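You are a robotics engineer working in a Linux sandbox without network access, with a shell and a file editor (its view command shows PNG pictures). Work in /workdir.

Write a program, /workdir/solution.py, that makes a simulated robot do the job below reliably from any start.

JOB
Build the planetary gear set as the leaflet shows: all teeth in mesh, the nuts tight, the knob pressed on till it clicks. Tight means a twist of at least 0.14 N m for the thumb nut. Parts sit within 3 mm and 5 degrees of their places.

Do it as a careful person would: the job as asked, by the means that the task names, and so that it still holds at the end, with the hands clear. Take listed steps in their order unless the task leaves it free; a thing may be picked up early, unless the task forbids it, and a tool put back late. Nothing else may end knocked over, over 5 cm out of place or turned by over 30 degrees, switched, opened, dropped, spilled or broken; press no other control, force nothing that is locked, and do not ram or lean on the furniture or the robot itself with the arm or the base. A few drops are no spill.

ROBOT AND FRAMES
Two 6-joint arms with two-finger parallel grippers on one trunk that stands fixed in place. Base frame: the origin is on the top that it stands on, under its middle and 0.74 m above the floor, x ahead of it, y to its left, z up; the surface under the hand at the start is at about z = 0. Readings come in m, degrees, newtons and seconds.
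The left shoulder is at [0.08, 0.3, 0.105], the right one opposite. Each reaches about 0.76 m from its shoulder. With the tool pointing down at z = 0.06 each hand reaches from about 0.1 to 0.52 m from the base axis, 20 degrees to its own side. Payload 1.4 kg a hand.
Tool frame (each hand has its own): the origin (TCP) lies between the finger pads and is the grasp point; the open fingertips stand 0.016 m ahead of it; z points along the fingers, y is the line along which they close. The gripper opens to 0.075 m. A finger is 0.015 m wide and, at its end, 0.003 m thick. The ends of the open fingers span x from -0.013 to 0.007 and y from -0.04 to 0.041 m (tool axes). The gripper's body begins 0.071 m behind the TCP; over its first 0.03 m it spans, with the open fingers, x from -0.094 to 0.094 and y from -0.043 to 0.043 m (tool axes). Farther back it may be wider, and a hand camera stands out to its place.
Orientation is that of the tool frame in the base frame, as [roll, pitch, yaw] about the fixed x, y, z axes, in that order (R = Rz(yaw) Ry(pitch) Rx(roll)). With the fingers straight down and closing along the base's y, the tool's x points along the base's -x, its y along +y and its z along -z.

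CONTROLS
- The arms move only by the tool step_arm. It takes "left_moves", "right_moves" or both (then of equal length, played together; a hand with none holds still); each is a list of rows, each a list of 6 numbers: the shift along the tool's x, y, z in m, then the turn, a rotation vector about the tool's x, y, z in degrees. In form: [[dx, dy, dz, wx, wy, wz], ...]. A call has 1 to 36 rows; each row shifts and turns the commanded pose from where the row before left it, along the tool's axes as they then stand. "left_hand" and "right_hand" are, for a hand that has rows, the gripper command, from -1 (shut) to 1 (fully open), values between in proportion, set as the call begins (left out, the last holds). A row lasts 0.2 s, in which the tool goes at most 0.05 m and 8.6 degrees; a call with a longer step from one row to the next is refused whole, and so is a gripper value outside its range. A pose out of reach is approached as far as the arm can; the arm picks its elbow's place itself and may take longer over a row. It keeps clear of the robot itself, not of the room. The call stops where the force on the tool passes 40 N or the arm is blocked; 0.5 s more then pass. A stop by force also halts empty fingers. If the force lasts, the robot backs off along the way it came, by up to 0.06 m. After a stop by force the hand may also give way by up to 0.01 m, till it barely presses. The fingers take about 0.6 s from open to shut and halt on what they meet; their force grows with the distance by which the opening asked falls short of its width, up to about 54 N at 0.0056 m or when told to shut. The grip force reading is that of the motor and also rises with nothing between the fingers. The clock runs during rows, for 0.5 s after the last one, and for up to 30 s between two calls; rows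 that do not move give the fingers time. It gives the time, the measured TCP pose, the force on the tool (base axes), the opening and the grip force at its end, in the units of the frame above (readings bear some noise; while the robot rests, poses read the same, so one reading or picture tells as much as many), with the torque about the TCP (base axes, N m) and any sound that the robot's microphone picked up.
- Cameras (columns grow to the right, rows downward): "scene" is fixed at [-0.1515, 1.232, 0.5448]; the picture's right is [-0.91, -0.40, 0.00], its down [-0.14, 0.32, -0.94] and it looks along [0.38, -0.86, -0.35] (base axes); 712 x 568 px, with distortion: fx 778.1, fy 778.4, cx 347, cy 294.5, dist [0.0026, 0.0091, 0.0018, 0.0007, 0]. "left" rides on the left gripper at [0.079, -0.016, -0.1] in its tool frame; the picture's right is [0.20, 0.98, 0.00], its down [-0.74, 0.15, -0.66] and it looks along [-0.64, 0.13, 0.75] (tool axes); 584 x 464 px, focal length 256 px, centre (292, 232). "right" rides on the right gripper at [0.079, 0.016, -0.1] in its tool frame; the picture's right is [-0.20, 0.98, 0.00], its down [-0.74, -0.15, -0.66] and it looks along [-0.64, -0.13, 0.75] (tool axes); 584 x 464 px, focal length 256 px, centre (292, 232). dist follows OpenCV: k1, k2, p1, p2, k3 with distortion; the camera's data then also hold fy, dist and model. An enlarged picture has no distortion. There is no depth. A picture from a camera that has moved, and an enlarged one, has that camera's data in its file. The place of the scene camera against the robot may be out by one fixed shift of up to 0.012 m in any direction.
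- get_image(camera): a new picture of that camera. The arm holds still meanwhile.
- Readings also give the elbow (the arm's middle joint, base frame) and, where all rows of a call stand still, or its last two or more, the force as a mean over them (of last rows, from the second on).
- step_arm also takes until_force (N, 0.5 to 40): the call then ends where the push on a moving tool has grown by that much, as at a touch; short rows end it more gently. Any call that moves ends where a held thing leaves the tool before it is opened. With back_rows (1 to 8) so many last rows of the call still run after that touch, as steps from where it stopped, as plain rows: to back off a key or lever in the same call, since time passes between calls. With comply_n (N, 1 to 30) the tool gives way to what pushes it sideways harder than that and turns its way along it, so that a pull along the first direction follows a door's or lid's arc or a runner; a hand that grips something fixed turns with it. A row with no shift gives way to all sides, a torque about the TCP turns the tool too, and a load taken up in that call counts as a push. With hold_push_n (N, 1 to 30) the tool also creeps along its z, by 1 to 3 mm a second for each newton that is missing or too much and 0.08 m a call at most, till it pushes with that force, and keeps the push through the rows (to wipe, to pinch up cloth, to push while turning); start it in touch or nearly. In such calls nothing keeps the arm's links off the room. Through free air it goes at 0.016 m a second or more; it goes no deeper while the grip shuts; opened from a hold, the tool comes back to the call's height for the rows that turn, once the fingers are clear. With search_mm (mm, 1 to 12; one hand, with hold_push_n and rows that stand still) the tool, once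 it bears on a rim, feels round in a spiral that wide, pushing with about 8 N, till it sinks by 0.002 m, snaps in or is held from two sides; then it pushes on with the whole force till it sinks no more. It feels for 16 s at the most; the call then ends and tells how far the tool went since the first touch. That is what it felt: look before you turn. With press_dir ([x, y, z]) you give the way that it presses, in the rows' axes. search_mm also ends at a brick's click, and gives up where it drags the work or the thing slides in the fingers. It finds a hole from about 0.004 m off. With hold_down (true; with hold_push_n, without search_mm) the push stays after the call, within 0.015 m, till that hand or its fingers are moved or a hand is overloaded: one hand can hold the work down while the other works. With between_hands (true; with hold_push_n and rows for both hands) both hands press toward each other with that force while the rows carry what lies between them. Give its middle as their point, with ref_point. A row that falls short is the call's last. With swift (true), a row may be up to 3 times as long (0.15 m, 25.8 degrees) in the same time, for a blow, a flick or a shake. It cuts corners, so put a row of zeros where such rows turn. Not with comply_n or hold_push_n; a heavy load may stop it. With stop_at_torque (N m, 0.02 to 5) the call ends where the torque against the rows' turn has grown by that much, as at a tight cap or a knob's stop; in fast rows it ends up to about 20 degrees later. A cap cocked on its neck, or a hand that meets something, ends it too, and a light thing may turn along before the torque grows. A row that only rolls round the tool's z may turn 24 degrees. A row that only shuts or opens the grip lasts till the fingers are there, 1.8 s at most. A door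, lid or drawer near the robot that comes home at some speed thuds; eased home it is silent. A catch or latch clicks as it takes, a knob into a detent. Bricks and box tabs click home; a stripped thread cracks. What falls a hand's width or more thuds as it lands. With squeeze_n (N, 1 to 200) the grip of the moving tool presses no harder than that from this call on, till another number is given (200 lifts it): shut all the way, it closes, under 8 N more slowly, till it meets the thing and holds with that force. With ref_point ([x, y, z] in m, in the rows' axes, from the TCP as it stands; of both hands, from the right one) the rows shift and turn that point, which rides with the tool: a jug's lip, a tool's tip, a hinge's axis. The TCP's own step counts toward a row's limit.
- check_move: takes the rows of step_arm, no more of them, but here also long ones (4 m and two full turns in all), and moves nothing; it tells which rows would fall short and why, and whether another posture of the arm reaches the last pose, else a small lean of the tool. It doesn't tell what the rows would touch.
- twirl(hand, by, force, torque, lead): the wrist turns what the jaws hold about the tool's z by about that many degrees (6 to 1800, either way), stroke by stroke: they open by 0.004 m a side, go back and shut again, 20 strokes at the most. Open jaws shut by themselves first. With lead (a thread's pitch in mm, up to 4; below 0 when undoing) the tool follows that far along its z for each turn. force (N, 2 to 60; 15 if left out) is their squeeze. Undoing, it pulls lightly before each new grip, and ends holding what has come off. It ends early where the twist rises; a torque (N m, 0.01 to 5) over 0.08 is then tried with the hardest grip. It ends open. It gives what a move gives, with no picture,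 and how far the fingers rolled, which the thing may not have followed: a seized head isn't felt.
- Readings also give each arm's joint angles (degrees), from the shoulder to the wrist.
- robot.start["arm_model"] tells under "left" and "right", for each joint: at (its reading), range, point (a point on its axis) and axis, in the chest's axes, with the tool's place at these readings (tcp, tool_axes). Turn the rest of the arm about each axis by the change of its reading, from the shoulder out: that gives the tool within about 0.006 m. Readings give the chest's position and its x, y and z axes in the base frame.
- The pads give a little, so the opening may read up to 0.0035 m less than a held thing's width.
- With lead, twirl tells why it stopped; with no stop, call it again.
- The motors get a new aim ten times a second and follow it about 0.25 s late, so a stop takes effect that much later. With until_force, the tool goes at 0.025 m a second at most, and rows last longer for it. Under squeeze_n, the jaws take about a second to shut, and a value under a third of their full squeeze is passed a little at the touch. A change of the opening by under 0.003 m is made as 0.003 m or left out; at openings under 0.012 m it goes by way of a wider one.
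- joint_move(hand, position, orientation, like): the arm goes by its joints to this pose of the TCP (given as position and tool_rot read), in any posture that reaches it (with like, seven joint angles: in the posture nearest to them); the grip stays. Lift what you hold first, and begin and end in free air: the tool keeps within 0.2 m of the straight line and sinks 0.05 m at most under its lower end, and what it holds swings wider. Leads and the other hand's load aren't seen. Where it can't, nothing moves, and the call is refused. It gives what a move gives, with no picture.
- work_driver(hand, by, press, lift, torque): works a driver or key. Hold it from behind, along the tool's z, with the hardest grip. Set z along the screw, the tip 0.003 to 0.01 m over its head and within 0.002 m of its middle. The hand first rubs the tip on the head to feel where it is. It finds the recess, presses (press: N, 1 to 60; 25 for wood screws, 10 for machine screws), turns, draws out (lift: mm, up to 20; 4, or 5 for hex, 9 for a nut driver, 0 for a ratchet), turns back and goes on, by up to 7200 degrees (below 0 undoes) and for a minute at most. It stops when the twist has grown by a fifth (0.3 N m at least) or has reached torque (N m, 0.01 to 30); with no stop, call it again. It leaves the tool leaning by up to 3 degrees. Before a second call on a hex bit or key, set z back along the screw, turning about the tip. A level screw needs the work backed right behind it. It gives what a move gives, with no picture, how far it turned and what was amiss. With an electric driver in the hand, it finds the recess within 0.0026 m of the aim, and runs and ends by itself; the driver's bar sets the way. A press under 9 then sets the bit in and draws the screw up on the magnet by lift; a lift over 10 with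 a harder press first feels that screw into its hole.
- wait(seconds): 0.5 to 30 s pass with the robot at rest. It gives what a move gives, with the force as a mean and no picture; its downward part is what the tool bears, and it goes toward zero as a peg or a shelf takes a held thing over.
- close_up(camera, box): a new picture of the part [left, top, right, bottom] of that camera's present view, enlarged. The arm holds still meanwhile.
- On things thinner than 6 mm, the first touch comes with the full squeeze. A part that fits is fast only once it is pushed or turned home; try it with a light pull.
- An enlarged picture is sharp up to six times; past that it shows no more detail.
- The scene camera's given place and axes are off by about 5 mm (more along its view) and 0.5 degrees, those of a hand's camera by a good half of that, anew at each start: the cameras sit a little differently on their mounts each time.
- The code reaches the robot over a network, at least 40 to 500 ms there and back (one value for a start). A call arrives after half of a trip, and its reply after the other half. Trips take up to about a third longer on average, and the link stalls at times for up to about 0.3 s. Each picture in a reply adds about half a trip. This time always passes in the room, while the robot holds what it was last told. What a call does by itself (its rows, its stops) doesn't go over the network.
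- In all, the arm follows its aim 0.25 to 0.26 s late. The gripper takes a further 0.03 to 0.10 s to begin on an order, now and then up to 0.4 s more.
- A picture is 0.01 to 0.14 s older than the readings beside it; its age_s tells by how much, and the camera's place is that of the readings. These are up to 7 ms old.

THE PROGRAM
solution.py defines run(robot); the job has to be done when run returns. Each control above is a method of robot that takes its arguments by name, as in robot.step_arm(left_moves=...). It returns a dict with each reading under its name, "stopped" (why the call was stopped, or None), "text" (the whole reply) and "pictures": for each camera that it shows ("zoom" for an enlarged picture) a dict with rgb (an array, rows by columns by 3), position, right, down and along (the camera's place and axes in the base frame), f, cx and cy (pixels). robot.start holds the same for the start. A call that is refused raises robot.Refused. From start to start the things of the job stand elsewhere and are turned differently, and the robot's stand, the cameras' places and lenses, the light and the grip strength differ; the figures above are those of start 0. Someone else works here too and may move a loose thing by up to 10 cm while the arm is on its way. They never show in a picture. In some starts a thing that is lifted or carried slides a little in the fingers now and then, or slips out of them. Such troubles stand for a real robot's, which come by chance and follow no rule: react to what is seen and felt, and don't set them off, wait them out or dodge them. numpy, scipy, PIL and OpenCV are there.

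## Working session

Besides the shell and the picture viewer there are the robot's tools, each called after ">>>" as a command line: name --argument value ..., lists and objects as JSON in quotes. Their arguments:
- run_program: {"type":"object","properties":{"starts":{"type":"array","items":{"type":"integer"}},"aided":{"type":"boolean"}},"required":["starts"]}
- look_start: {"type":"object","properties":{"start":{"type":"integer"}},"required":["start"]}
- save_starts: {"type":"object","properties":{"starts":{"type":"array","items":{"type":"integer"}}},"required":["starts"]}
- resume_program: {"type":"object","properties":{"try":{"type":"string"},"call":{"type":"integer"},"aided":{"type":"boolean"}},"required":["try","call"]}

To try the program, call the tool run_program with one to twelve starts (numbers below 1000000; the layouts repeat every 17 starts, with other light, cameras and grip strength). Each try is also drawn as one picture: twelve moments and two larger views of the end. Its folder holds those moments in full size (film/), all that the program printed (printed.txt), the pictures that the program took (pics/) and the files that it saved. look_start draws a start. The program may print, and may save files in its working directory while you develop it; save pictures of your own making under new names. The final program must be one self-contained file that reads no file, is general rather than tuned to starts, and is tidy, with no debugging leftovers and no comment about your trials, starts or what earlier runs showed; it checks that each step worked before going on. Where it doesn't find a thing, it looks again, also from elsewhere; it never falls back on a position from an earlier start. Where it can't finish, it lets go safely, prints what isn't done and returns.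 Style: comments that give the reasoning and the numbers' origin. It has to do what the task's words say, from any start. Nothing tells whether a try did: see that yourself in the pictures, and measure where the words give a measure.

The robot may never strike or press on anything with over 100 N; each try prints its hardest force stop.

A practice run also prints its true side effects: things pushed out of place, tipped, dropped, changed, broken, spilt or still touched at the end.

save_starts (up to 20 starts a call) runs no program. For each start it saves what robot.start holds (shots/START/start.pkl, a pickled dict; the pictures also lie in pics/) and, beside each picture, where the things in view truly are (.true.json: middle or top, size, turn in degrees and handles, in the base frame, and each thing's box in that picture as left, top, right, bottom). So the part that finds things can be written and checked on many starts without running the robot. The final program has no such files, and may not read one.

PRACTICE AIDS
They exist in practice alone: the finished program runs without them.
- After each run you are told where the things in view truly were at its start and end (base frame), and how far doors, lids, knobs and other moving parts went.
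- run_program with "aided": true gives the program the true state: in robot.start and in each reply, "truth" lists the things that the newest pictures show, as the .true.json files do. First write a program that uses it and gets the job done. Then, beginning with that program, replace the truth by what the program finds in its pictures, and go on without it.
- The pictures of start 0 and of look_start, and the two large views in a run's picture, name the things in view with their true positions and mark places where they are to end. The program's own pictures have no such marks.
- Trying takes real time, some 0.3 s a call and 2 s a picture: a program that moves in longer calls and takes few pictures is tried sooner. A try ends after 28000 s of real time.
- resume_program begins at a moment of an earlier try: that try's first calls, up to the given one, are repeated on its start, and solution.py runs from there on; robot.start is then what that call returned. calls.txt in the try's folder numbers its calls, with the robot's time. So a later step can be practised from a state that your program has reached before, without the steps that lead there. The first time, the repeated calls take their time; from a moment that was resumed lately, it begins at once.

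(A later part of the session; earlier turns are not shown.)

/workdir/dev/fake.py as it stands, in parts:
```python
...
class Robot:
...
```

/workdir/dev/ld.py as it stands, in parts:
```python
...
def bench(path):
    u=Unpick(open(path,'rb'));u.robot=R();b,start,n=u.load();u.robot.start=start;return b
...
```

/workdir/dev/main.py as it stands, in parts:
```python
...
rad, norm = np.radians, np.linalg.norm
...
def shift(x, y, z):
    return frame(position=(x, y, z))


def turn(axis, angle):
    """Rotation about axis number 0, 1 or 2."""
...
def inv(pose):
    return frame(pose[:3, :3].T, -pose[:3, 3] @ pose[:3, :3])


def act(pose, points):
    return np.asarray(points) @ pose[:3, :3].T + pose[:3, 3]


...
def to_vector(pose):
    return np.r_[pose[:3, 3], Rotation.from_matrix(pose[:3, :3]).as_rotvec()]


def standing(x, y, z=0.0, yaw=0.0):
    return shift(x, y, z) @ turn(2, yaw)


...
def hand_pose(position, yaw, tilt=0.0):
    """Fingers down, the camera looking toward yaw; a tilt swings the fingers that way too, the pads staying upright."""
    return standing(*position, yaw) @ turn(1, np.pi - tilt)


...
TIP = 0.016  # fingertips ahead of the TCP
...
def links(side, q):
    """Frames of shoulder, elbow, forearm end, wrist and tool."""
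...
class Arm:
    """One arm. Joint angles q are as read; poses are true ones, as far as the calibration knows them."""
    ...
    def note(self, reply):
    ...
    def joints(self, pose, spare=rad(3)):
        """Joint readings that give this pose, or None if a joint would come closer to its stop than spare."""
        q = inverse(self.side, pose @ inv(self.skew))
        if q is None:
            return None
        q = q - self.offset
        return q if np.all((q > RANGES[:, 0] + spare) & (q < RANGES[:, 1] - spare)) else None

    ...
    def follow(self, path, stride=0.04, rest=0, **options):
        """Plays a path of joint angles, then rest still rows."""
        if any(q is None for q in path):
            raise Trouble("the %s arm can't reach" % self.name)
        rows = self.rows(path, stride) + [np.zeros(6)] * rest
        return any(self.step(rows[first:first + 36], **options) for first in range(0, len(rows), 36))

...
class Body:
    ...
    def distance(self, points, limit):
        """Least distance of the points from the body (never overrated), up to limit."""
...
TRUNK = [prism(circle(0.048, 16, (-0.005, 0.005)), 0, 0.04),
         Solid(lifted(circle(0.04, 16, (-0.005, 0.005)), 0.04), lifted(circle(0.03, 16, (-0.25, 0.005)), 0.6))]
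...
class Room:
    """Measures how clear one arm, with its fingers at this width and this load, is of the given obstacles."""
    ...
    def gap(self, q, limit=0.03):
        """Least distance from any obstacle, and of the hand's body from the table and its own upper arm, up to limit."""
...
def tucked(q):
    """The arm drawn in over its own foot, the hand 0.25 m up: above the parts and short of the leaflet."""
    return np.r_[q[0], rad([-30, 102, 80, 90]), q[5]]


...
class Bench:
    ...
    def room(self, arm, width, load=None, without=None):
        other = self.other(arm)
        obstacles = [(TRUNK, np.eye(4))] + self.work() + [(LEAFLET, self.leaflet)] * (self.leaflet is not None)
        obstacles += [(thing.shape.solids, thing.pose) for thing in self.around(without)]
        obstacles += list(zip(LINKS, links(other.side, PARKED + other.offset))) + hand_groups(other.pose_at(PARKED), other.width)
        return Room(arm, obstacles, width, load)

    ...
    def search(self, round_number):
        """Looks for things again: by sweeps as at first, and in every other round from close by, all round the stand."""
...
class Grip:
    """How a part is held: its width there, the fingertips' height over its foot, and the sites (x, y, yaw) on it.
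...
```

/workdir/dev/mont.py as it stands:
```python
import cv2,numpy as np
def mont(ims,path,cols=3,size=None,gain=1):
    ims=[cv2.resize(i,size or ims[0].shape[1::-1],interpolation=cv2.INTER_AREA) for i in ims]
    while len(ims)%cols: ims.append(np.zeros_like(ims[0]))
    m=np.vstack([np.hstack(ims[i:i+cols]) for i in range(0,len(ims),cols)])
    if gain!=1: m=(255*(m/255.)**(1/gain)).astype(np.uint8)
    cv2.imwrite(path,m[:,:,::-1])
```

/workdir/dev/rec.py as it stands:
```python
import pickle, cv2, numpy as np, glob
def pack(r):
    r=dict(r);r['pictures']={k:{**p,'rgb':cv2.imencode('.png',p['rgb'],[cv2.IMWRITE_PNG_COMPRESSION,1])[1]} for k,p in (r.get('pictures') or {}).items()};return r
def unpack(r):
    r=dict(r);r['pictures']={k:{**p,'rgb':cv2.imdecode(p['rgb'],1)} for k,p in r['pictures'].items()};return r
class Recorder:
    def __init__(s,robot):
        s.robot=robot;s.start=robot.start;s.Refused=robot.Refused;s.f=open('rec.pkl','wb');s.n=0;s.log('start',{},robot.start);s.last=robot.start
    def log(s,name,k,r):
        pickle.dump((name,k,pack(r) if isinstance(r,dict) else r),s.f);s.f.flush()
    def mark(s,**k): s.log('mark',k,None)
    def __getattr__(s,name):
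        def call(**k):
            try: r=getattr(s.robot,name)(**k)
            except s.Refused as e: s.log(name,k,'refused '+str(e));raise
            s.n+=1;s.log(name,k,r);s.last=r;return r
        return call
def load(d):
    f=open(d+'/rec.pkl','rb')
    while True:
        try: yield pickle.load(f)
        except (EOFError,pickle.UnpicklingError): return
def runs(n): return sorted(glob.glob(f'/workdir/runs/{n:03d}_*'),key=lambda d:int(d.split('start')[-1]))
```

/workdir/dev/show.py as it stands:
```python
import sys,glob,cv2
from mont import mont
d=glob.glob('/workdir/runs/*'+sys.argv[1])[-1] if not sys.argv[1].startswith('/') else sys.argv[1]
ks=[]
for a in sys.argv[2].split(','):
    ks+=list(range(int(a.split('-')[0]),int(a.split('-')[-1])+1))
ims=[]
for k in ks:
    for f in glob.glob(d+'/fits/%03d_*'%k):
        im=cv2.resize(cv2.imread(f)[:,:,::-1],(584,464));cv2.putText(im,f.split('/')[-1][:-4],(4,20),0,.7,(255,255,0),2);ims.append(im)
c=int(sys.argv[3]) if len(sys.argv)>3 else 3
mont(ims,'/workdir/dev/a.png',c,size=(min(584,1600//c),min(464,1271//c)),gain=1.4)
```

>>> run_program --starts '[3,4,0,15]' --aided true

```text
start 3: the program ran to its end; ended at 939 s after 622 calls; force stops 0; side effects: none; picture: runs/025_start3/film.png
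truly, at the start (base frame, m): gear stand middle [0.336, -0.434, 0.038], turned 64.0 degrees; short spacer middle [0.216, -0.054, 0.004], turned -173.0 degrees; sealed bearing middle [0.272, -0.012, 0.004], turned 36.0 degrees; sun gear middle [0.491, -0.061, 0.019], turned -121.0 degrees; long spacer middle [0.283, -0.208, 0.013], turned 167.0 degrees; short spacer middle [0.37, -0.192, 0.004], turned 2.0 degrees; sealed bearing middle [0.334, -0.268, 0.004], turned 99.0 degrees; ring gear middle [0.426, -0.652, 0.009], turned 161.0 degrees; planet gear middle [0.144, -0.201, 0.011], turned -61.0 degrees; long spacer middle [0.13, -0.454, 0.013], turned 42.0 degrees; short spacer middle [0.304, -0.113, 0.004], turned 111.0 degrees; sealed bearing middle [0.508, 0.017, 0.004], turned -110.0 degrees; planet gear middle [0.42, -0.187, 0.011], turned -84.0 degrees; long spacer middle [0.407, -0.247, 0.013], turned 148.0 degrees; carrier plate middle [0.152, -0.369, 0.004], turned 92.0 degrees; thumb nut middle [0.147, -0.511, 0.007], turned -43.0 degrees
truly, at the end (base frame, m): gear stand middle [0.336, -0.434, 0.038], turned 64.0 degrees; planet gear middle [0.338, -0.47, 0.033], turned -77.0 degrees; sun gear middle [0.336, -0.434, 0.041], turned -150.0 degrees; long spacer middle [0.339, -0.47, 0.042], turned 142.0 degrees; ring gear middle [0.336, -0.435, 0.031], turned 172.0 degrees; planet gear middle [0.304, -0.418, 0.033], turned 178.0 degrees; long spacer middle [0.304, -0.418, 0.042], turned 78.0 degrees; sealed bearing middle [0.366, -0.414, 0.025], turned -137.0 degrees; planet gear middle [0.366, -0.414, 0.033], turned 176.0 degrees; carrier plate middle [0.328, -0.431, 0.059], turned 63.0 degrees; thumb nut middle [0.304, -0.418, 0.078], turned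 -1.0 degrees; thumb nut middle [0.338, -0.47, 0.078], turned 110.0 degrees; thumb nut middle [0.366, -0.414, 0.078], turned -126.0 degrees; hand knob middle [0.309, 0.075, 0.021], turned -99.0 degrees; new hotend middle [0.071, 0.555, 0.011], turned -90.0 degrees; purple tray middle [0.19, 0.425, 0.014], turned -93.0 degrees
Trying again: the ring gear lies badly in the fingers
Trying again: the ring gear has to be taken another way
Trying again: the thumb nut has to be taken another way
done
calls 622 real 1148 cpu 76

start 4: the program ran to its end; ended at 1387 s after 990 calls; force stops 0; side effects: none; picture: runs/025_start4/film.png
truly, at the start (base frame, m): gear stand middle [0.324, -0.179, 0.038], turned -45.0 degrees; sealed bearing middle [0.448, -0.065, 0.004], turned 166.0 degrees; planet gear middle [0.16, 0.064, 0.011], turned 100.0 degrees; sun gear middle [0.061, 0.057, 0.019], turned 10.0 degrees; long spacer middle [0.347, 0.017, 0.013], turned -146.0 degrees; short spacer middle [0.155, -0.131, 0.004], turned -97.0 degrees; sealed bearing middle [0.285, -0.047, 0.004], turned -125.0 degrees; ring gear middle [0.703, -0.347, 0.009], turned 22.0 degrees; planet gear middle [0.068, -0.087, 0.011], turned -30.0 degrees; long spacer middle [0.162, -0.028, 0.013], turned -157.0 degrees; short spacer middle [0.239, 0.177, 0.004], turned -124.0 degrees; sealed bearing middle [0.001, -0.118, 0.004], turned -59.0 degrees; planet gear middle [0.142, 0.226, 0.011], turned 171.0 degrees; carrier plate middle [0.47, -0.376, 0.004], turned -114.0 degrees; thumb nut middle [0.465, -0.245, 0.007], turned -127.0 degrees; thumb nut middle [0.421, -0.274, 0.007], turned 113.0 degrees
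truly, at the end (base frame, m): gear stand middle [0.324, -0.179, 0.038], turned -45.0 degrees; planet gear middle [0.289, -0.169, 0.033], turned 38.0 degrees; sun gear middle [0.324, -0.179, 0.041], turned 72.0 degrees; long spacer middle [0.333, -0.213, 0.042], turned -70.0 degrees; ring gear middle [0.323, -0.178, 0.031], turned 99.0 degrees; planet gear middle [0.349, -0.153, 0.033], turned -62.0 degrees; long spacer middle [0.289, -0.169, 0.042], turned 159.0 degrees; planet gear middle [0.333, -0.213, 0.033], turned 89.0 degrees; long spacer middle [0.349, -0.153, 0.042], turned -132.0 degrees; carrier plate middle [0.326, -0.187, 0.059], turned -165.0 degrees; thumb nut middle [0.289, -0.169, 0.078], turned -114.0 degrees; thumb nut middle [0.349, -0.153, 0.078], turned 110.0 degrees; thumb nut middle [0.333, -0.213, 0.078], turned 82.0 degrees; hand knob middle [0.376, -0.057, 0.021], turned 134.0 degrees
Trying again: no bearing where it was seen
Trying again: no bearing where it was seen
Trying again: the ring gear lies badly in the fingers
Trying again: stopped in row 1 (right hand): the arm was blocked (arm near the robot's body); the commanded pose is now the measured one
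Trying again: the fingers did not close on the thumb nut as they should
Trying again: stopped in row 15 (right hand): the arm was blocked (arm near the robot's body); the commanded pose is now the measured one
Trying again: the fingers did not close on the thumb nut as they should
Trying again: the fingers did not close on the thumb nut as they should
done
calls 990 real 1370 cpu 116

start 0: the program ran to its end; ended at 925 s after 673 calls; force stops 0; side effects: none; picture: runs/025_start0/film.png
truly, at the start (base frame, m): gear stand middle [0.32, 0.087, 0.038], turned -87.0 degrees; short spacer middle [0.435, 0.359, 0.004], turned -168.0 degrees; sealed bearing middle [0.42, 0.491, 0.004], turned 102.0 degrees; planet gear middle [0.343, 0.309, 0.011], turned -128.0 degrees; sun gear middle [0.254, 0.222, 0.019], turned 26.0 degrees; short spacer middle [0.33, 0.201, 0.004], turned 150.0 degrees; sealed bearing middle [0.203, 0.444, 0.004], turned -86.0 degrees; ring gear middle [0.366, -0.306, 0.009], turned 55.0 degrees; planet gear middle [0.181, 0.219, 0.011], turned -20.0 degrees; short spacer middle [0.401, -0.061, 0.004], turned -57.0 degrees; sealed bearing middle [0.45, 0.271, 0.004], turned 144.0 degrees; planet gear middle [0.455, 0.097, 0.011], turned 20.0 degrees; long spacer middle [0.182, -0.164, 0.013], turned 70.0 degrees; thumb nut middle [0.449, -0.068, 0.007], turned -129.0 degrees; thumb nut middle [0.468, 0.176, 0.007], turned 72.0 degrees; hand knob middle [0.511, 0.431, 0.021], turned -164.0 degrees
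truly, at the end (base frame, m): gear stand middle [0.322, 0.087, 0.038], turned -88.0 degrees; short spacer middle [0.303, 0.117, 0.018], turned -112.0 degrees; sealed bearing middle [0.305, 0.055, 0.025], turned 39.0 degrees; planet gear middle [0.304, 0.118, 0.033], turned -173.0 degrees; sun gear middle [0.322, 0.086, 0.041], turned 45.0 degrees; long spacer middle [0.358, 0.087, 0.042], turned 151.0 degrees; short spacer middle [0.357, 0.088, 0.018], turned 57.0 degrees; ring gear middle [0.323, 0.087, 0.031], turned 4.0 degrees; planet gear middle [0.358, 0.087, 0.033], turned -94.0 degrees; long spacer middle [0.305, 0.054, 0.042], turned 122.0 degrees; sealed bearing middle [0.303, 0.117, 0.025], turned -114.0 degrees; planet gear middle [0.305, 0.055, 0.033], turned 86.0 degrees; long spacer middle [0.303, 0.117, 0.042], turned 117.0 degrees; carrier plate middle [0.317, 0.079, 0.059], turned 152.0 degrees; thumb nut middle [0.305, 0.055, 0.078], turned -159.0 degrees; thumb nut middle [0.303, 0.117, 0.078], turned 176.0 degrees
Trying again: the thumb nut has to be taken another way
Trying again: the thumb nut has to be taken another way
done
calls 673 real 1114 cpu 84

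start 15: the program ran to its end; ended at 834 s after 720 calls; force stops 0; side effects: none; picture: runs/025_start15/film.png
truly, at the start (base frame, m): gear stand middle [0.345, -0.247, 0.038], turned 126.0 degrees; short spacer middle [0.291, -0.378, 0.004], turned 98.0 degrees; sealed bearing middle [0.191, -0.295, 0.004], turned 116.0 degrees; planet gear middle [0.035, -0.097, 0.011], turned 147.0 degrees; sun gear middle [0.327, -0.01, 0.019], turned -172.0 degrees; long spacer middle [0.399, -0.355, 0.013], turned 116.0 degrees; sealed bearing middle [0.163, -0.065, 0.004], turned 124.0 degrees; ring gear middle [0.649, -0.422, 0.009], turned 35.0 degrees; planet gear middle [0.407, -0.076, 0.011], turned 115.0 degrees; long spacer middle [0.227, -0.389, 0.013], turned -120.0 degrees; sealed bearing middle [0.496, -0.22, 0.004], turned 106.0 degrees; planet gear middle [0.229, 0.004, 0.011], turned 100.0 degrees; long spacer middle [0.58, -0.293, 0.013], turned 38.0 degrees; carrier plate middle [0.492, -0.489, 0.004], turned 71.0 degrees; thumb nut middle [0.476, -0.131, 0.007], turned -168.0 degrees; thumb nut middle [0.342, -0.463, 0.007], turned 179.0 degrees
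truly, at the end (base frame, m): gear stand middle [0.345, -0.247, 0.038], turned 126.0 degrees; planet gear middle [0.317, -0.27, 0.033], turned 139.0 degrees; sun gear middle [0.345, -0.248, 0.041], turned 91.0 degrees; long spacer middle [0.378, -0.262, 0.042], turned 137.0 degrees; ring gear middle [0.346, -0.249, 0.031], turned -87.0 degrees; planet gear middle [0.341, -0.212, 0.033], turned 139.0 degrees; long spacer middle [0.316, -0.269, 0.042], turned -84.0 degrees; planet gear middle [0.378, -0.262, 0.033], turned 62.0 degrees; carrier plate middle [0.337, -0.252, 0.059], turned 127.0 degrees; thumb nut middle [0.341, -0.212, 0.078], turned -118.0 degrees; thumb nut middle [0.316, -0.269, 0.078], turned -149.0 degrees; thumb nut middle [0.378, -0.262, 0.078], turned -149.0 degrees; hand knob middle [0.212, -0.147, 0.021], turned 28.0 degrees; leaflet middle [-0.238, 0.646, 0.133], turned -45.0 degrees; purple tray middle [-0.237, 0.223, 0.014], turned -48.0 degrees
Trying again: the bearing has to be taken another way
Trying again: the ring gear has to be taken another way
Trying again: the ring gear lies badly in the fingers
Trying again: the ring gear lies badly in the fingers
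done
calls 720 real 959 cpu 81
```

```bash
cd /workdir/runs; for s in 3 15; do echo "== $s"; grep -B5 TROUBLE 025_start$s/log.txt | grep -v '^--' | cut -c1-150; done
```

```text
== 3
405 sight ring gear [-1.8 -2.3  2.8] z 2.75 q0.98 n377 #101
407 sight ring gear [-0.6 -0.5 -0.2] z 2.51 q0.96 n351 #102
408 at grasp [-0.9  0.3 -0.9] [ 0.3  1.2 -0.1]
409 closed 11.8 [-0.5  0.2 -0.8] [ 0.9 -0.4  0.8]
411 held ring gear [-1.9 -1.1  0.6] lean 0.48 slid 0.517 [-2.8 -2.  -0.2] 1.06 q0.44 n307 #103
411 TROUBLE the ring gear lies badly in the fingers
414 held ring gear [-1.8 -1.1  0.7] lean 4.34 slid 0.516 [-3.6 -0.  -0.8] 4.06 q0.44 n307 #104
418   sink 21.8 owed 3.8 [ 1.2 -2.   0.1]
419   sink 19 owed 13 [ 1.5 -2.9  4. ]
422 ==== pick ring gear right [ 453.5 -643.3] r 0.522 tilt 0
424 sight ring gear [ 3.1 -1.   2.5] z 2.47 q0.98 n387 #105
424 TROUBLE the ring gear has to be taken another way
581 seen thumb nut [ 0.1 -0.4 -0.1] z 71.2 q0.72 n215 #156
581 checkpoint 581
581 ######## job 17 thumb nut t 872 real 1.07e+03
581 ==== pick thumb nut right [ 330.8 -600.2] r 0.404 tilt 0
583 sight thumb nut [-1.  -2.3  1.3] z 1.27 q0.72 n216 #157
583 TROUBLE the thumb nut has to be taken another way
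== 15
266 seen bearing [-0.7 -0.2 -1.3] z 22.6 q0.94 n154 #51
266 checkpoint 266
266 ######## job 5 bearing t 325 real 289
266 ==== pick bearing right [ 487.  -225.6] r 0.433 tilt 0
268 sight bearing [ 0.9 -1.5  0.6] z 0.645 q0.78 n178 #52
268 TROUBLE the bearing has to be taken another way
399 seen sun gear [ 0.3 -0.1  0.5] z 24 q0.82 n225 #97
399 checkpoint 399
399 ######## job 10 ring gear t 472 real 469
399 ==== pick ring gear right [ 636.6 -431.4] r 0.591 tilt 30
401 sight ring gear [ 4.  -2.5  5.9] z 5.9 q0.98 n360 #98
401 TROUBLE the ring gear has to be taken another way
472 sight ring gear [ 3.7 -1.2  3.5] z 3.47 q0.58 n372 #103
474 sight ring gear [-0.3  0.2  0.8] z 4.26 q0.48 n358 #104
475 at grasp [-0.  -0.9  0. ] [-0.1  0.   0.8]
476 closed 12.9 [-0.6 -0.2 -0.1] [-0.3 -0.5  1.1]
478 held ring gear [ 0.1  1.  -1.2] lean 0.483 slid 0.332 [-2.9 -0.1 -3.8] 1.04 q0.20 n329 #105
478 TROUBLE the ring gear lies badly in the fingers
489 sight ring gear [3.2 3.2 7.4] z 7.44 q0.97 n380 #107
491 sight ring gear [ 0.2  0.1 -0.4] z 7.05 q0.94 n362 #108
495 at grasp [ 0.1 -0.1 -0.3] [0.  0.4 0.5]
496 closed 12.2 [-0.9  0.6 -0.3] [ 0.5 -0.1  0.8]
498 held ring gear [-2.7 -0.2 -0.6] lean 0.605 slid 0.486 [-2.9 -0.2 -0.4] 0.725 q0.45 n324 #109
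498 TROUBLE the ring gear lies badly in the fingers
```

```bash
cd /workdir/runs; for s in 4 0; do echo "== $s"; grep -B4 TROUBLE 025_start$s/log.txt | grep -v '^--' | cut -c1-150; done
```

```text
== 4
208 sight bearing [ -8.9 -15.8   0.5] z 0.456 q0.05 n177 #38
212 look #39
215 look #40
215 things [('long ', [269, -361], 4.04), ('thumb', [163, -263], 7.17), ('long ', [343, 24], 4.75), ('beari', [282, -42], 5.85), ('long ', [159, -26],
215 TROUBLE no bearing where it was seen
362 sight bearing [ -7.1 -17.6   0.8] z 0.821 q0.05 n178 #55
366 look #56
369 look #57
369 things [('long ', [269, -361], 9.36), ('thumb', [163, -263], 14.71), ('long ', [343, 24], 8.67), ('long ', [159, -26], 5.98), ('plane', [155, 67],
369 TROUBLE no bearing where it was seen
679 sight ring gear [ 0.3 -0.3  0.2] z 2.42 q0.98 n348 #125
682 at grasp [ 0.3 -0.1 -0.6] [ 0.7 -0.6  0. ]
683 closed 11.8 [-0.5 -1.  -1.3] [ 1.  -1.4  0.8]
685 held ring gear [-1.5 -0.5 -1.4] lean 1.77 slid 0.355 [-3.7 -2.8  0.3] 1.86 q0.31 n312 #126
685 TROUBLE the ring gear lies badly in the fingers
808 checkpoint 808
808 ######## job 15 thumb nut t 1.14e+03 real 1.16e+03
808 ==== pick thumb nut right [ 162.9 -263.2] r 0.109 tilt 0
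810 sight thumb nut [-1.  -0.3 -0.7] z -0.706 q0.74 n216 #165
811 TROUBLE stopped in row 1 (right hand): the arm was blocked (arm near the robot's body); the commanded pose is now the measured one
836 sight thumb nut [-0.1  1.2  0.2] z -0.536 q0.76 n216 #173
838 sight thumb nut [0.  0.6 0.3] z -0.232 q0.72 n217 #174
842 at grasp [ 2.  -1.1 56.7] [0.9 0.9 0.1]
843 closed 0 [ 2.  -1.1 56.6] [ 0.1  0.1 -0.3]
844 TROUBLE the fingers did not close on the thumb nut as they should
862 seen thumb nut [ 0.6  0.5 -0.2] z 71.8 q0.70 n216 #181
862 checkpoint 862
862 ######## job 17 thumb nut t 1.21e+03 real 1.24e+03
862 ==== pick thumb nut right [ 161.8 -261.7] r 0.109 tilt 0
863 TROUBLE stopped in row 15 (right hand): the arm was blocked (arm near the robot's body); the commanded pose is now the measured one
866 sight thumb nut [ 0.7 -2.4 -0.8] z -0.986 q0.75 n217 #182
868 sight thumb nut [ 0.  -0.   0.6] z -0.346 q0.71 n217 #183
872 at grasp [-1.3  6.2 44.7] [0.8 0.1 0.8]
873 closed 0 [-1.1  5.8 44.5] [ 0.2 -0.6  0.1]
874 TROUBLE the fingers did not close on the thumb nut as they should
877 sight thumb nut [ 0.5  0.2 -0.4] z -0.766 q0.72 n218 #184
879 sight thumb nut [-0.1 -0.3 -0. ] z -0.803 q0.67 n218 #185
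883 at grasp [-4.5  8.9 52.8] [0.1 0.1 0.3]
884 closed 0 [-3.5  8.3 52.5] [-0.2  0.6  0.4]
885 TROUBLE the fingers did not close on the thumb nut as they should
== 0
587 checkpoint 587
587 ######## job 15 thumb nut t 807 real 981
587 ==== pick thumb nut left [196.7 -90.6] r 0.414 tilt 0
589 sight thumb nut [ 1.  -1.3  2.8] z 2.76 q0.64 n217 #138
589 TROUBLE the thumb nut has to be taken another way
631 checkpoint 631
631 ######## job 17 thumb nut t 865 real 1.06e+03
631 ==== pick thumb nut left [449.6 -70. ] r 0.537 tilt 20
633 sight thumb nut [ 2.7 -0.2  1.3] z 1.28 q0.82 n218 #153
633 TROUBLE the thumb nut has to be taken another way
```

```bash
cd /workdir/dev; python show.py 025_start3 102,103 2; cp a.png b.png; python show.py 025_start15 103,105,109 3; python - <<'EOF'
import cv2,numpy as np
a=cv2.imread('a.png');b=cv2.imread('b.png');b=cv2.resize(b,(int(b.shape[1]*a.shape[0]/b.shape[0]),a.shape[0]));b=np.hstack([b,np.zeros((b.shape[0],a.shape[1]-b.shape[1],3),np.uint8)]);cv2.imwrite('a.png',np.vstack([b,a]))
EOF
```

```text
(no output)
```

View /workdir/dev/a.png

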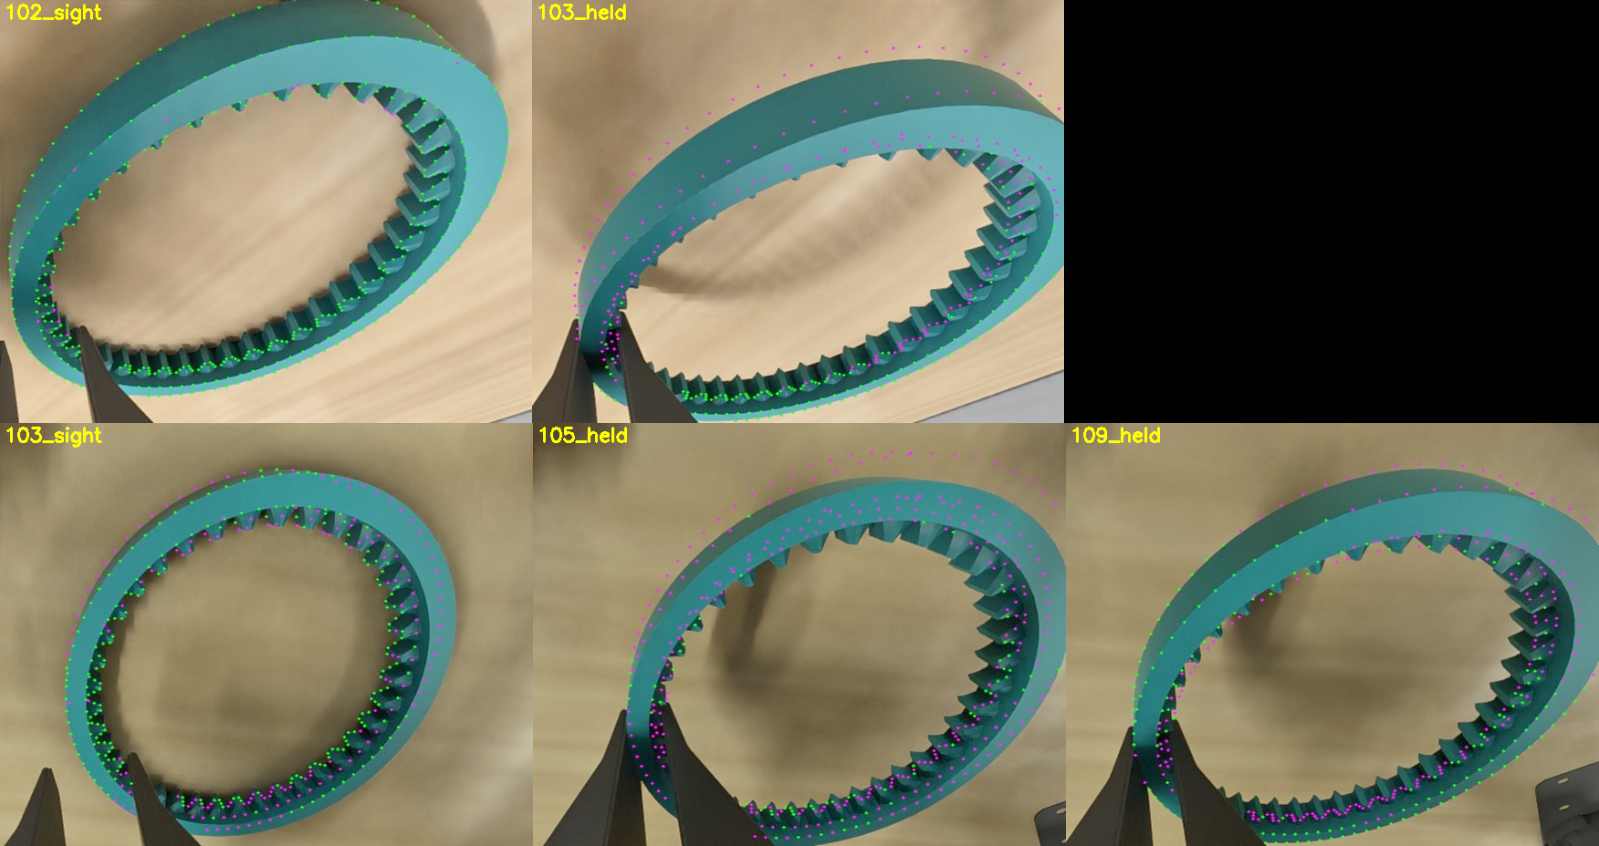

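```bash
cd /workdir/dev; grep -E "==== |TROUBLE|at grasp" ../runs/025_start4/log.txt | sed -n '/^808/,$p' | cut -c1-120; cat > t2.py <<'EOF'
from rec import *
from main import *
import ld
b=ld.bench('/workdir/runs/025_start4/state808.pkl');a=b.builder;n=0;room=Room(a,[(TRUNK,np.eye(4))],.038)
for name,k,r in load('/workdir/runs/025_start4'):
    if name in('mark','start'): continue
    n+=1
    if name=='step_arm' and n in(809,811,835,837,839,840,842,863,865,867,872,876,883,888,889,890,891,892,893,894) and 'right_moves' in k:
        a.note(r);fr=links(a.side,a.q+a.offset);t=a.pose
        print(n,np.degrees(a.q).round(),(t[:3,3]*1e3).round(),'upper %.0f'%(1e3*room.UPPER.distance(act(inv(fr[0])@t,room.hand.points),.1)),'gap %.0f'%(1e3*room.gap(a.q,.1)),r['stopped'],[l for l in r['text'].split('\n') if 'short' in l or 'body' in l or 'itself' in l][:1])
EOF
python t2.py | cut -c1-330; cat ld.py
```

```text
808 ==== pick thumb nut right [ 162.9 -263.2] r 0.109 tilt 0
811 TROUBLE stopped in row 1 (right hand): the arm was blocked (arm near the robot's body); the commanded pose is now th
812 ==== pick thumb nut right [ 419.2 -269.3] r 0.36 tilt 0
820 at grasp [-0.9 -0.4 -2.3] [ 1.7 -0.6 -0.6]
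834 ==== pick thumb nut right [ 161.9 -263.5] r 0.108 tilt 0
842 at grasp [ 2.  -1.1 56.7] [0.9 0.9 0.1]
844 TROUBLE the fingers did not close on the thumb nut as they should
845 ==== pick thumb nut right [ 462.  -239.3] r 0.407 tilt 0
850 at grasp [-0.5  0.  -0.3] [ 0.8 -0.1  0.4]
862 ==== pick thumb nut right [ 161.8 -261.7] r 0.109 tilt 0
863 TROUBLE stopped in row 15 (right hand): the arm was blocked (arm near the robot's body); the commanded pose is now t
864 ==== pick thumb nut right [ 161.8 -261.7] r 0.109 tilt 10
872 at grasp [-1.3  6.2 44.7] [0.8 0.1 0.8]
874 TROUBLE the fingers did not close on the thumb nut as they should
875 ==== pick thumb nut right [ 162.5 -264.1] r 0.109 tilt 20
883 at grasp [-4.5  8.9 52.8] [0.1 0.1 0.3]
885 TROUBLE the fingers did not close on the thumb nut as they should
936 ==== pick thumb nut right [ 162.9 -264. ] r 0.109 tilt 15
941 at grasp [-0.1  0.1  0.3] [0.3 0.  1.1]
944 ==== put down thumb nut [ 359.3 -320.7   -0.1]
953 ==== pick thumb nut right [ 361. -320.] r 0.302 tilt 0
958 at grasp [-0.  -0.3 -0.2] [ 2.7 -0.3  0.4]
971 ==== pick knob right [372.5 -52.4] r 0.399 tilt 20
977 at grasp [-0.2 -0.2 -0.5] [-0.5 -0.5 -0.8]
981 ==== put down knob [375.  -52.8   1.9]
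809 [ -6. -40. 142.  78.  90.  87.] [ 164. -264.   76.] upper 5 gap 5 None []
811 [ -6. -40. 142.  78.  90.  87.] [ 164. -264.   76.] upper 5 gap 5 stopped in row 1 (right hand): the arm was blocked (arm near the robot's body); the commanded pose is now the measured one ["right hand out of reach, approached as far as the arm can: row 1 (row 1: the arm would meet the robot's body; short by 0.012 m and 0.0 
835 [ 44. -40. 141.  79.  91. -87.] [ 164. -262.   78.] upper 6 gap 6 None []
837 [ 44. -40. 141.  79.  91. -87.] [ 163. -262.   76.] upper 5 gap 5 None ["right hand out of reach, approached as far as the arm can: row 1 (row 1: the arm would meet the robot's body; short by 0.01 m and 0.0 degrees)"]
839 [ 44. -40. 141.  79.  91. -87.] [ 163. -262.   76.] upper 5 gap 5 None ["right hand out of reach, approached as far as the arm can: row 1 (row 1: the arm would meet the robot's body; short by 0.011 m and 0.0 degrees)"]
840 [ 44. -40. 141.  79.  91. -87.] [ 163. -262.   76.] upper 5 gap 5 None ["right hand out of reach, approached as far as the arm can: row 1 (row 1: the arm would meet the robot's body; short by 0.011 m and 0.0 degrees)"]
842 [ 44. -40. 141.  79.  91. -87.] [ 163. -262.   76.] upper 5 gap 5 None ["right hand out of reach, approached as far as the arm can: row 1 (row 1: the arm would meet the robot's body; short by 0.011 m and 0.0 degrees)"]
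863 [ 44. -38. 140.  78.  91. -82.] [ 167. -257.   82.] upper 9 gap 9 stopped in row 15 (right hand): the arm was blocked (arm near the robot's body); the commanded pose is now the measured one ["stopped in row 15 (right hand): the arm was blocked (arm near the robot's body); the commanded pose is now the measured one"]
865 [ 15. -38. 140.  79. 100.  93.] [ 160. -255.   77.] upper 11 gap 11 None []
867 [ 14. -38. 142.  76. 100.  92.] [ 161. -257.   65.] upper 11 gap 11 None ["right hand out of reach, approached as far as the arm can: row 2 (row 2: the arm would meet the robot's body; short by 0.015 m and 0.0 degrees)"]
872 [ 14. -38. 142.  76. 100.  92.] [ 161. -257.   65.] upper 10 gap 10 None ["right hand out of reach, approached as far as the arm can: row 1 (row 1: the arm would meet the robot's body; short by 0.011 m and 0.0 degrees)"]
876 [ 33. -38. 139.  80. 110.  96.] [ 156. -253.   78.] upper 10 gap 10 None []
883 [ 33. -38. 140.  79. 110.  96.] [ 157. -253.   74.] upper 10 gap 10 None ["right hand out of reach, approached as far as the arm can: row 1 (row 1: the arm would meet the robot's body; short by 0.013 m and 0.0 degrees)"]
888 [-90. -30. 102.  80.  90. -99.] [  22. -523.  257.] upper 100 gap 100 None []
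891 [ -70.  -30.  102.   80.   90. -101.] [  98. -523.  260.] upper 100 gap 100 None []
894 [ -50.  -30.  102.   80.   90. -100.] [ 174. -497.  258.] upper 100 gap 100 None []
from harness import *
from rec import *
from main import *
class R: pass
def bench(path):
    u=Unpick(open(path,'rb'));u.robot=R();b,start,n=u.load();u.robot.start=start;return b
if __name__=='__main__':
  b=bench('/workdir/runs/018_start14/state158.pkl');a=b.arms[0];n=0
  for name,k,r in load('/workdir/runs/018_start14'):
    if name in('mark','start'): continue
    n+=1
    if n in(155,173,174,175,197):
        a.note(r);T=inv(a.pose)@b.stand
        print(n,a.width,'posts tops in tool',[(act(T,[*p,POST_TOP])*1e3).round().tolist() for p in POSTS],'F',a.pose[:3,:3].T@a.force,'T',a.pose[:3,:3].T@a.torque)
```

```bash
cd /workdir/dev; cp /workdir/solution.py sol_dev.py; cat > /workdir/solution.py <<'EOF'
import sys; sys.path.insert(0,'/workdir/dev')
from main import *
import pickle
def run(robot):
    a=Arm(robot,'right');a.follow([tucked(a.q*(1,0,0,0,0,0))],rest=1,opening=.038);out=[]
    def row(p,q):
        v=to_vector(inv(p)@q);return np.r_[v[:3],np.degrees(v[3:])].tolist()
    holds=[(('grip',t,y),standing(0,0,0,rad(y))@Grip(0,.004).holds(rad(t))[0]) for t in(-35,-25,-15,0,15,30) for y in(0,30,60,90,110,-45,-90)]
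    holds+=[(('rake',t,y),hand_pose((0,0,.014),np.pi,rad(t))@turn(2,rad(y))@shift(0,0,-TIP)) for t in(15,25,35,45) for y in(90,-90,120)]
    for key,h in holds:
        for z in(0,.03,.055):
            P=[a.pose,shift(.33,-.3,z+.02)@h,shift(.26,-.3,z)@h]+[shift(.06+r,-.3,z)@h for r in(.16,.12,.08,.04)]
            r=robot.check_move(right_moves=[row(p,q) for p,q in zip(P,P[1:])]);out.append((key,z,P,{k:v for k,v in r.items() if k!='pictures'}))
    pickle.dump(out,open('chk.pkl','wb'))
EOF
```

```text
(no output)
```

>>> run_program --starts '[4]' --aided true

```text
start 4: the program ran to its end; ended at 49 s after 163 calls; force stops 0; side effects: none; picture: runs/026_start4/film.png
truly, at the start (base frame, m): gear stand middle [0.324, -0.179, 0.038], turned -45.0 degrees; sealed bearing middle [0.448, -0.065, 0.004], turned 166.0 degrees; planet gear middle [0.16, 0.064, 0.011], turned 100.0 degrees; sun gear middle [0.061, 0.057, 0.019], turned 10.0 degrees; long spacer middle [0.347, 0.017, 0.013], turned -146.0 degrees; short spacer middle [0.155, -0.131, 0.004], turned -97.0 degrees; sealed bearing middle [0.285, -0.047, 0.004], turned -125.0 degrees; ring gear middle [0.703, -0.347, 0.009], turned 22.0 degrees; planet gear middle [0.068, -0.087, 0.011], turned -30.0 degrees; long spacer middle [0.162, -0.028, 0.013], turned -157.0 degrees; short spacer middle [0.239, 0.177, 0.004], turned -124.0 degrees; sealed bearing middle [0.001, -0.118, 0.004], turned -59.0 degrees; planet gear middle [0.142, 0.226, 0.011], turned 171.0 degrees; carrier plate middle [0.47, -0.376, 0.004], turned -114.0 degrees; thumb nut middle [0.465, -0.245, 0.007], turned -127.0 degrees; thumb nut middle [0.421, -0.274, 0.007], turned 113.0 degrees
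truly, at the end (base frame, m): gear stand middle [0.324, -0.179, 0.038], turned -45.0 degrees; sealed bearing middle [0.448, -0.065, 0.004], turned 166.0 degrees; planet gear middle [0.16, 0.064, 0.011], turned 100.0 degrees; sun gear middle [0.061, 0.057, 0.019], turned 10.0 degrees; long spacer middle [0.347, 0.017, 0.013], turned -146.0 degrees; short spacer middle [0.155, -0.131, 0.004], turned -97.0 degrees; sealed bearing middle [0.285, -0.047, 0.004], turned -125.0 degrees; ring gear middle [0.703, -0.347, 0.009], turned 22.0 degrees; planet gear middle [0.068, -0.087, 0.011], turned -30.0 degrees; long spacer middle [0.162, -0.028, 0.013], turned -157.0 degrees; short spacer middle [0.239, 0.177, 0.004], turned -124.0 degrees; sealed bearing middle [0.001, -0.118, 0.004], turned -59.0 degrees; planet gear middle [0.142, 0.226, 0.011], turned 171.0 degrees; long spacer middle [0.268, -0.362, 0.013], turned -178.0 degrees; carrier plate middle [0.47, -0.376, 0.004], turned -114.0 degrees; thumb nut middle [0.465, -0.245, 0.007], turned -127.0 degrees
```

```bash
cd /workdir/dev; cp sol_dev.py /workdir/solution.py; cat > t3.py <<'EOF'
import pickle,re
from fake import *
O=pickle.load(open('/workdir/runs/026_start4/chk.pkl','rb'))
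print(O[20][3].keys(),O[20][3]['text'][:900])
EOF
python t3.py
```

```text
dict_keys(['stopped', 'text', 'right hand would fall short', 'truth']) right hand would fall short: row 5, 6 (row 5: the arm would meet the robot's body; short by 0.018 m and 0.0 degrees; no clear posture reaches the last pose from here)
```

```bash
cd /workdir/dev; cat > t3.py <<'EOF'
import pickle,re
from fake import *
O=pickle.load(open('/workdir/runs/026_start4/chk.pkl','rb'))
a=Arm(Robot(),'right');room=Room(a,[(TRUNK,np.eye(4))],.038)
res={}
for key,z,P,r in O:
    m=re.search(r'\(row (\d): (.*?); short by ([\d.]+) m and ([\d.]+)',r['text'])
    if not m: res.setdefault(key,[]).append('ok');continue
    k,why,d=int(m[1]),m[2],float(m[3]);p=shift(d,0,0)@P[k];rr=[0,0,0,.16,.12,.08,.04][k]+d
    q=a.joints(p,rad(-3))
    g='' if q is None or k<3 else ' g%3.0f'%(room.gap(q,.1)*1e3)
    res.setdefault(key,[]).append('%s r%3.0f%s'%('B' if 'body' in why else why[:12],rr*1e3,g))
for k,v in res.items(): print(k,' | '.join(v))
EOF
python t3.py
```

```text
('grip', -35, 0) joint 4 at i r 26 | joint 4 at i r 57 | joint 4 at i r 78
('grip', -35, 30) joint 4 at i r  7 | joint 4 at i r 41 | joint 4 at i r 64
('grip', -35, 60) B r102 g -8 | B r 88 g-15 | joint 4 at i r 16
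('grip', -35, 90) B r 92 g -6 | B r101 g  0 | B r101 g -3
('grip', -35, 110) B r124 g -0 | B r124 g  2 | B r112 g -5
('grip', -35, -45) B r 57 g-39 | joint 4 at i r 19 | joint 4 at i r 53
('grip', -35, -90) B r 91 g -7 | B r102 g  1 | B r 98 g -5
('grip', -25, 0) B r109 g  3 | joint 4 at i r  5 | joint 4 at i r 36
('grip', -25, 30) B r115 g -1 | B r 99 g-11 | joint 4 at i r 20
('grip', -25, 60) B r105 g -5 | B r 93 g -9 | B r 86 g-10
('grip', -25, 90) B r102 g  1 | B r107 g -1 | B r102 g -3
('grip', -25, 110) B r125 g  3 | B r118 g -1 | B r115 g -2
('grip', -25, -45) B r 61 g-36 | B r 71 g-30 | B r 80 g-21
('grip', -25, -90) B r104 g  2 | B r108 g -0 | B r102 g -3
('grip', -15, 0) B r131 g  7 | B r116 g -1 | B r101 g -6
('grip', -15, 30) B r135 g  3 | B r118 g -7 | B r100 g-13
('grip', -15, 60) B r 99 g -8 | B r 94 g -7 | B r 91 g -4
('grip', -15, 90) B r107 g -1 | B r109 g -3 | B r103 g -3
('grip', -15, 110) B r124 g  7 | B r121 g  3 | B r115 g  0
('grip', -15, -45) B r 73 g-29 | B r 81 g-23 | B r 85 g-17
('grip', -15, -90) B r111 g  2 | B r112 g -0 | B r103 g -3
('grip', 0, 0) B r165 g 12 | B r154 g  8 | B r133 g  0
('grip', 0, 30) B r156 g -1 | B r149 g -0 | B r128 g -8
('grip', 0, 60) B r106 g -3 | B r110 g  3 | B r102 g  5
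('grip', 0, 90) B r111 g  2 | B r114 g  6 | B r104 g  0
('grip', 0, 110) B r122 g 14 | B r124 g 14 | B r115 g  8
('grip', 0, -45) B r 96 g-17 | B r 99 g-13 | B r 95 g-11
('grip', 0, -90) B r115 g  6 | B r115 g  7 | B r106 g  2
('grip', 15, 0) B r199 g 15 | B r189 g 13 | B r174 g  6
('grip', 15, 30) B r175 g  1 | B r165 g -6 | B r152 g -7
('grip', 15, 60) B r117 g  3 | B r121 g  6 | B r112 g  7
('grip', 15, 90) B r116 g 14 | B r115 g 14 | B r106 g  9
('grip', 15, 110) B r124 g  6 | B r118 g  3 | B r110 g  4
('grip', 15, -45) B r115 g -8 | B r115 g -8 | B r107 g -5
('grip', 15, -90) B r116 g 14 | B r116 g 14 | B r108 g 11
('grip', 30, 0) B r 12 | B r 18 | B r 12
('grip', 30, 30) B r165 g  3 | B r184 g 10 | B r173 g -5
('grip', 30, 60) B r122 g  9 | B r129 g 12 | B r123 g 10
('grip', 30, 90) B r115 g  2 | B r112 g  2 | joint 4, 6 a r109 g  5
('grip', 30, 110) joint 6 at i r 10 | joint 6 at i r  8 | joint 6 at i r  7
('grip', 30, -45) B r130 g  0 | B r130 g  1 | B r118 g -3
('grip', 30, -90) B r114 g  3 | B r111 g  1 | joint 4, 6 a r106 g  3
('rake', 15, 90) B r 94 g  9 | B r 91 g  5 | B r 90 g  5
('rake', 15, -90) B r 95 g 10 | B r 93 g  7 | B r 90 g  5
('rake', 15, 120) B r 89 g  3 | B r 89 g  8 | B r 88 g  8
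('rake', 25, 90) B r 79 g  8 | joint 4 at i r 20 | joint 4 at i r 53
('rake', 25, -90) B r 81 g 10 | joint 4 at i r 20 | joint 4 at i r 54
('rake', 25, 120) B r 75 g  5 | joint 4 at i r 15 | joint 4 at i r 47
('rake', 35, 90) joint 4 at i r 48 | joint 4 at i r 75 | joint 4 at i r 87
('rake', 35, -90) joint 4 at i r 48 | joint 4 at i r 75 | joint 4 at i r 87
('rake', 35, 120) joint 4 at i r 41 | joint 4 at i r 67 | joint 4 at i r 82
('rake', 45, 90) joint 4 at i r 97 | joint 4 at i r105 | joint 4 at i r104
('rake', 45, -90) joint 4 at i r 97 | joint 4 at i r106 | joint 4 at i r104
('rake', 45, 120) joint 4 at i r 89 | joint 4 at i r102 | joint 4 at i r106
```

```bash
cd /workdir/dev; grep -E "==== pick bear|things" ../runs/025_start4/log.txt | head -12 | cut -c1-520; python show.py 025_start4 38,39,55 3
```

```text
102 things [('long ', [267, -361], 3.39), ('long ', [342, 21], 4.77), ('beari', [281, -45], 5.92), ('thumb', [160, -264], 7.09), ('long ', [158, -28], 3.26), ('short', [230, 182], 3.89), ('plane', [154, 66], 2.78), ('short', [227, -344], 4.69), ('thumb', [459, -242], 2.83), ('short', [151, -131], 3.32), ('plane', [63, -87], 0.73), ('thumb', [416, -271], 3.76), ('knob', [372, -55], 3.08), ('sun g', [53, 56], 0.66), ('plane', [133, 230], 4.6), ('beari', [444, -62], 2.13), ('carri', [459, -370], 1.54), ('ring ', [700,
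137 things [('long ', [269, -361], 3.36), ('thumb', [163, -263], 7.17), ('long ', [343, 24], 4.75), ('beari', [282, -42], 5.85), ('long ', [159, -26], 3.31), ('short', [230, 183], 3.97), ('plane', [154, 67], 2.8), ('short', [230, -345], 4.74), ('thumb', [461, -239], 2.86), ('short', [153, -130], 3.33), ('plane', [63, -85], 0.73), ('thumb', [419, -269], 3.76), ('knob', [373, -52], 3.08), ('sun g', [55, 54], 0.66), ('plane', [132, 230], 4.64), ('beari', [444, -58], 2.12), ('carri', [462, -367], 1.63), ('ring ', [700,
206 ==== pick bearing right [ 192.2 -532. ] r 0.267 tilt 0
215 things [('long ', [269, -361], 4.04), ('thumb', [163, -263], 7.17), ('long ', [343, 24], 4.75), ('beari', [282, -42], 5.85), ('long ', [159, -26], 3.31), ('plane', [154, 67], 2.8), ('thumb', [461, -239], 2.86), ('plane', [63, -85], 0.73), ('thumb', [419, -269], 3.76), ('knob', [373, -52], 3.08), ('sun g', [55, 54], 0.66), ('plane', [132, 230], 4.64), ('beari', [444, -58], 2.12), ('carri', [461, -368], 2.03), ('ring ', [700, -335], 0.88)]
215 ==== pick bearing right [281.5 -42.5] r 0.34 tilt 0
237 ==== pick bearing right [444.1 -57.5] r 0.454 tilt 0
360 things [('long ', [269, -361], 8.66), ('thumb', [163, -263], 14.71), ('long ', [343, 24], 8.67), ('long ', [159, -26], 5.98), ('plane', [155, 67], 5.01), ('thumb', [462, -239], 4.67), ('plane', [63, -85], 1.47), ('thumb', [419, -269], 6.97), ('knob', [373, -52], 5.57), ('sun g', [55, 54], 1.31), ('plane', [132, 230], 9.99), ('carri', [461, -367], 3.02), ('ring ', [699, -336], 1.91), ('beari', [192, -531], 0.18), ('long ', [333, 43], 0.21), ('long ', [141, -490], 0.07)]
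360 ==== pick bearing right [ 191.8 -531.4] r 0.266 tilt 0
369 things [('long ', [269, -361], 9.36), ('thumb', [163, -263], 14.71), ('long ', [343, 24], 8.67), ('long ', [159, -26], 5.98), ('plane', [155, 67], 5.01), ('thumb', [462, -239], 4.67), ('plane', [63, -85], 1.47), ('thumb', [419, -269], 6.97), ('knob', [373, -52], 5.57), ('sun g', [55, 54], 1.31), ('plane', [132, 230], 9.99), ('carri', [461, -367], 3.02), ('ring ', [699, -336], 1.91), ('long ', [333, 43], 0.21), ('long ', [141, -490], 0.07)]
372 things [('long ', [269, -361], 9.81), ('thumb', [163, -263], 14.71), ('long ', [343, 24], 8.67), ('long ', [159, -26], 5.98), ('plane', [155, 67], 5.01), ('thumb', [462, -239], 5.42), ('plane', [63, -85], 1.47), ('thumb', [419, -269], 7.73), ('knob', [373, -52], 5.57), ('sun g', [55, 54], 1.31), ('plane', [132, 230], 9.99), ('carri', [461, -367], 3.02), ('ring ', [699, -336], 1.91), ('long ', [333, 43], 0.21), ('long ', [141, -490], 0.07)]
375 things [('long ', [269, -361], 9.81), ('thumb', [163, -263], 14.71), ('long ', [343, 24], 9.43), ('long ', [159, -26], 5.98), ('plane', [155, 67], 5.01), ('thumb', [462, -239], 5.42), ('plane', [63, -85], 1.47), ('thumb', [419, -269], 7.73), ('knob', [373, -52], 6.34), ('sun g', [55, 54], 1.31), ('plane', [132, 230], 9.99), ('carri', [461, -367], 3.02), ('ring ', [699, -336], 1.91), ('long ', [333, 43], 0.21), ('long ', [141, -490], 0.07)]
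378 things [('long ', [269, -361], 9.81), ('thumb', [163, -263], 15.49), ('long ', [343, 24], 10.19), ('long ', [159, -26], 6.89), ('plane', [155, 67], 5.01), ('thumb', [462, -239], 5.42), ('plane', [63, -85], 1.47), ('thumb', [419, -269], 7.73), ('knob', [373, -52], 6.34), ('sun g', [55, 54], 1.31), ('plane', [132, 230], 9.99), ('carri', [461, -367], 3.02), ('ring ', [699, -336], 1.91), ('long ', [333, 43], 0.21), ('long ', [141, -490], 0.07)]
```

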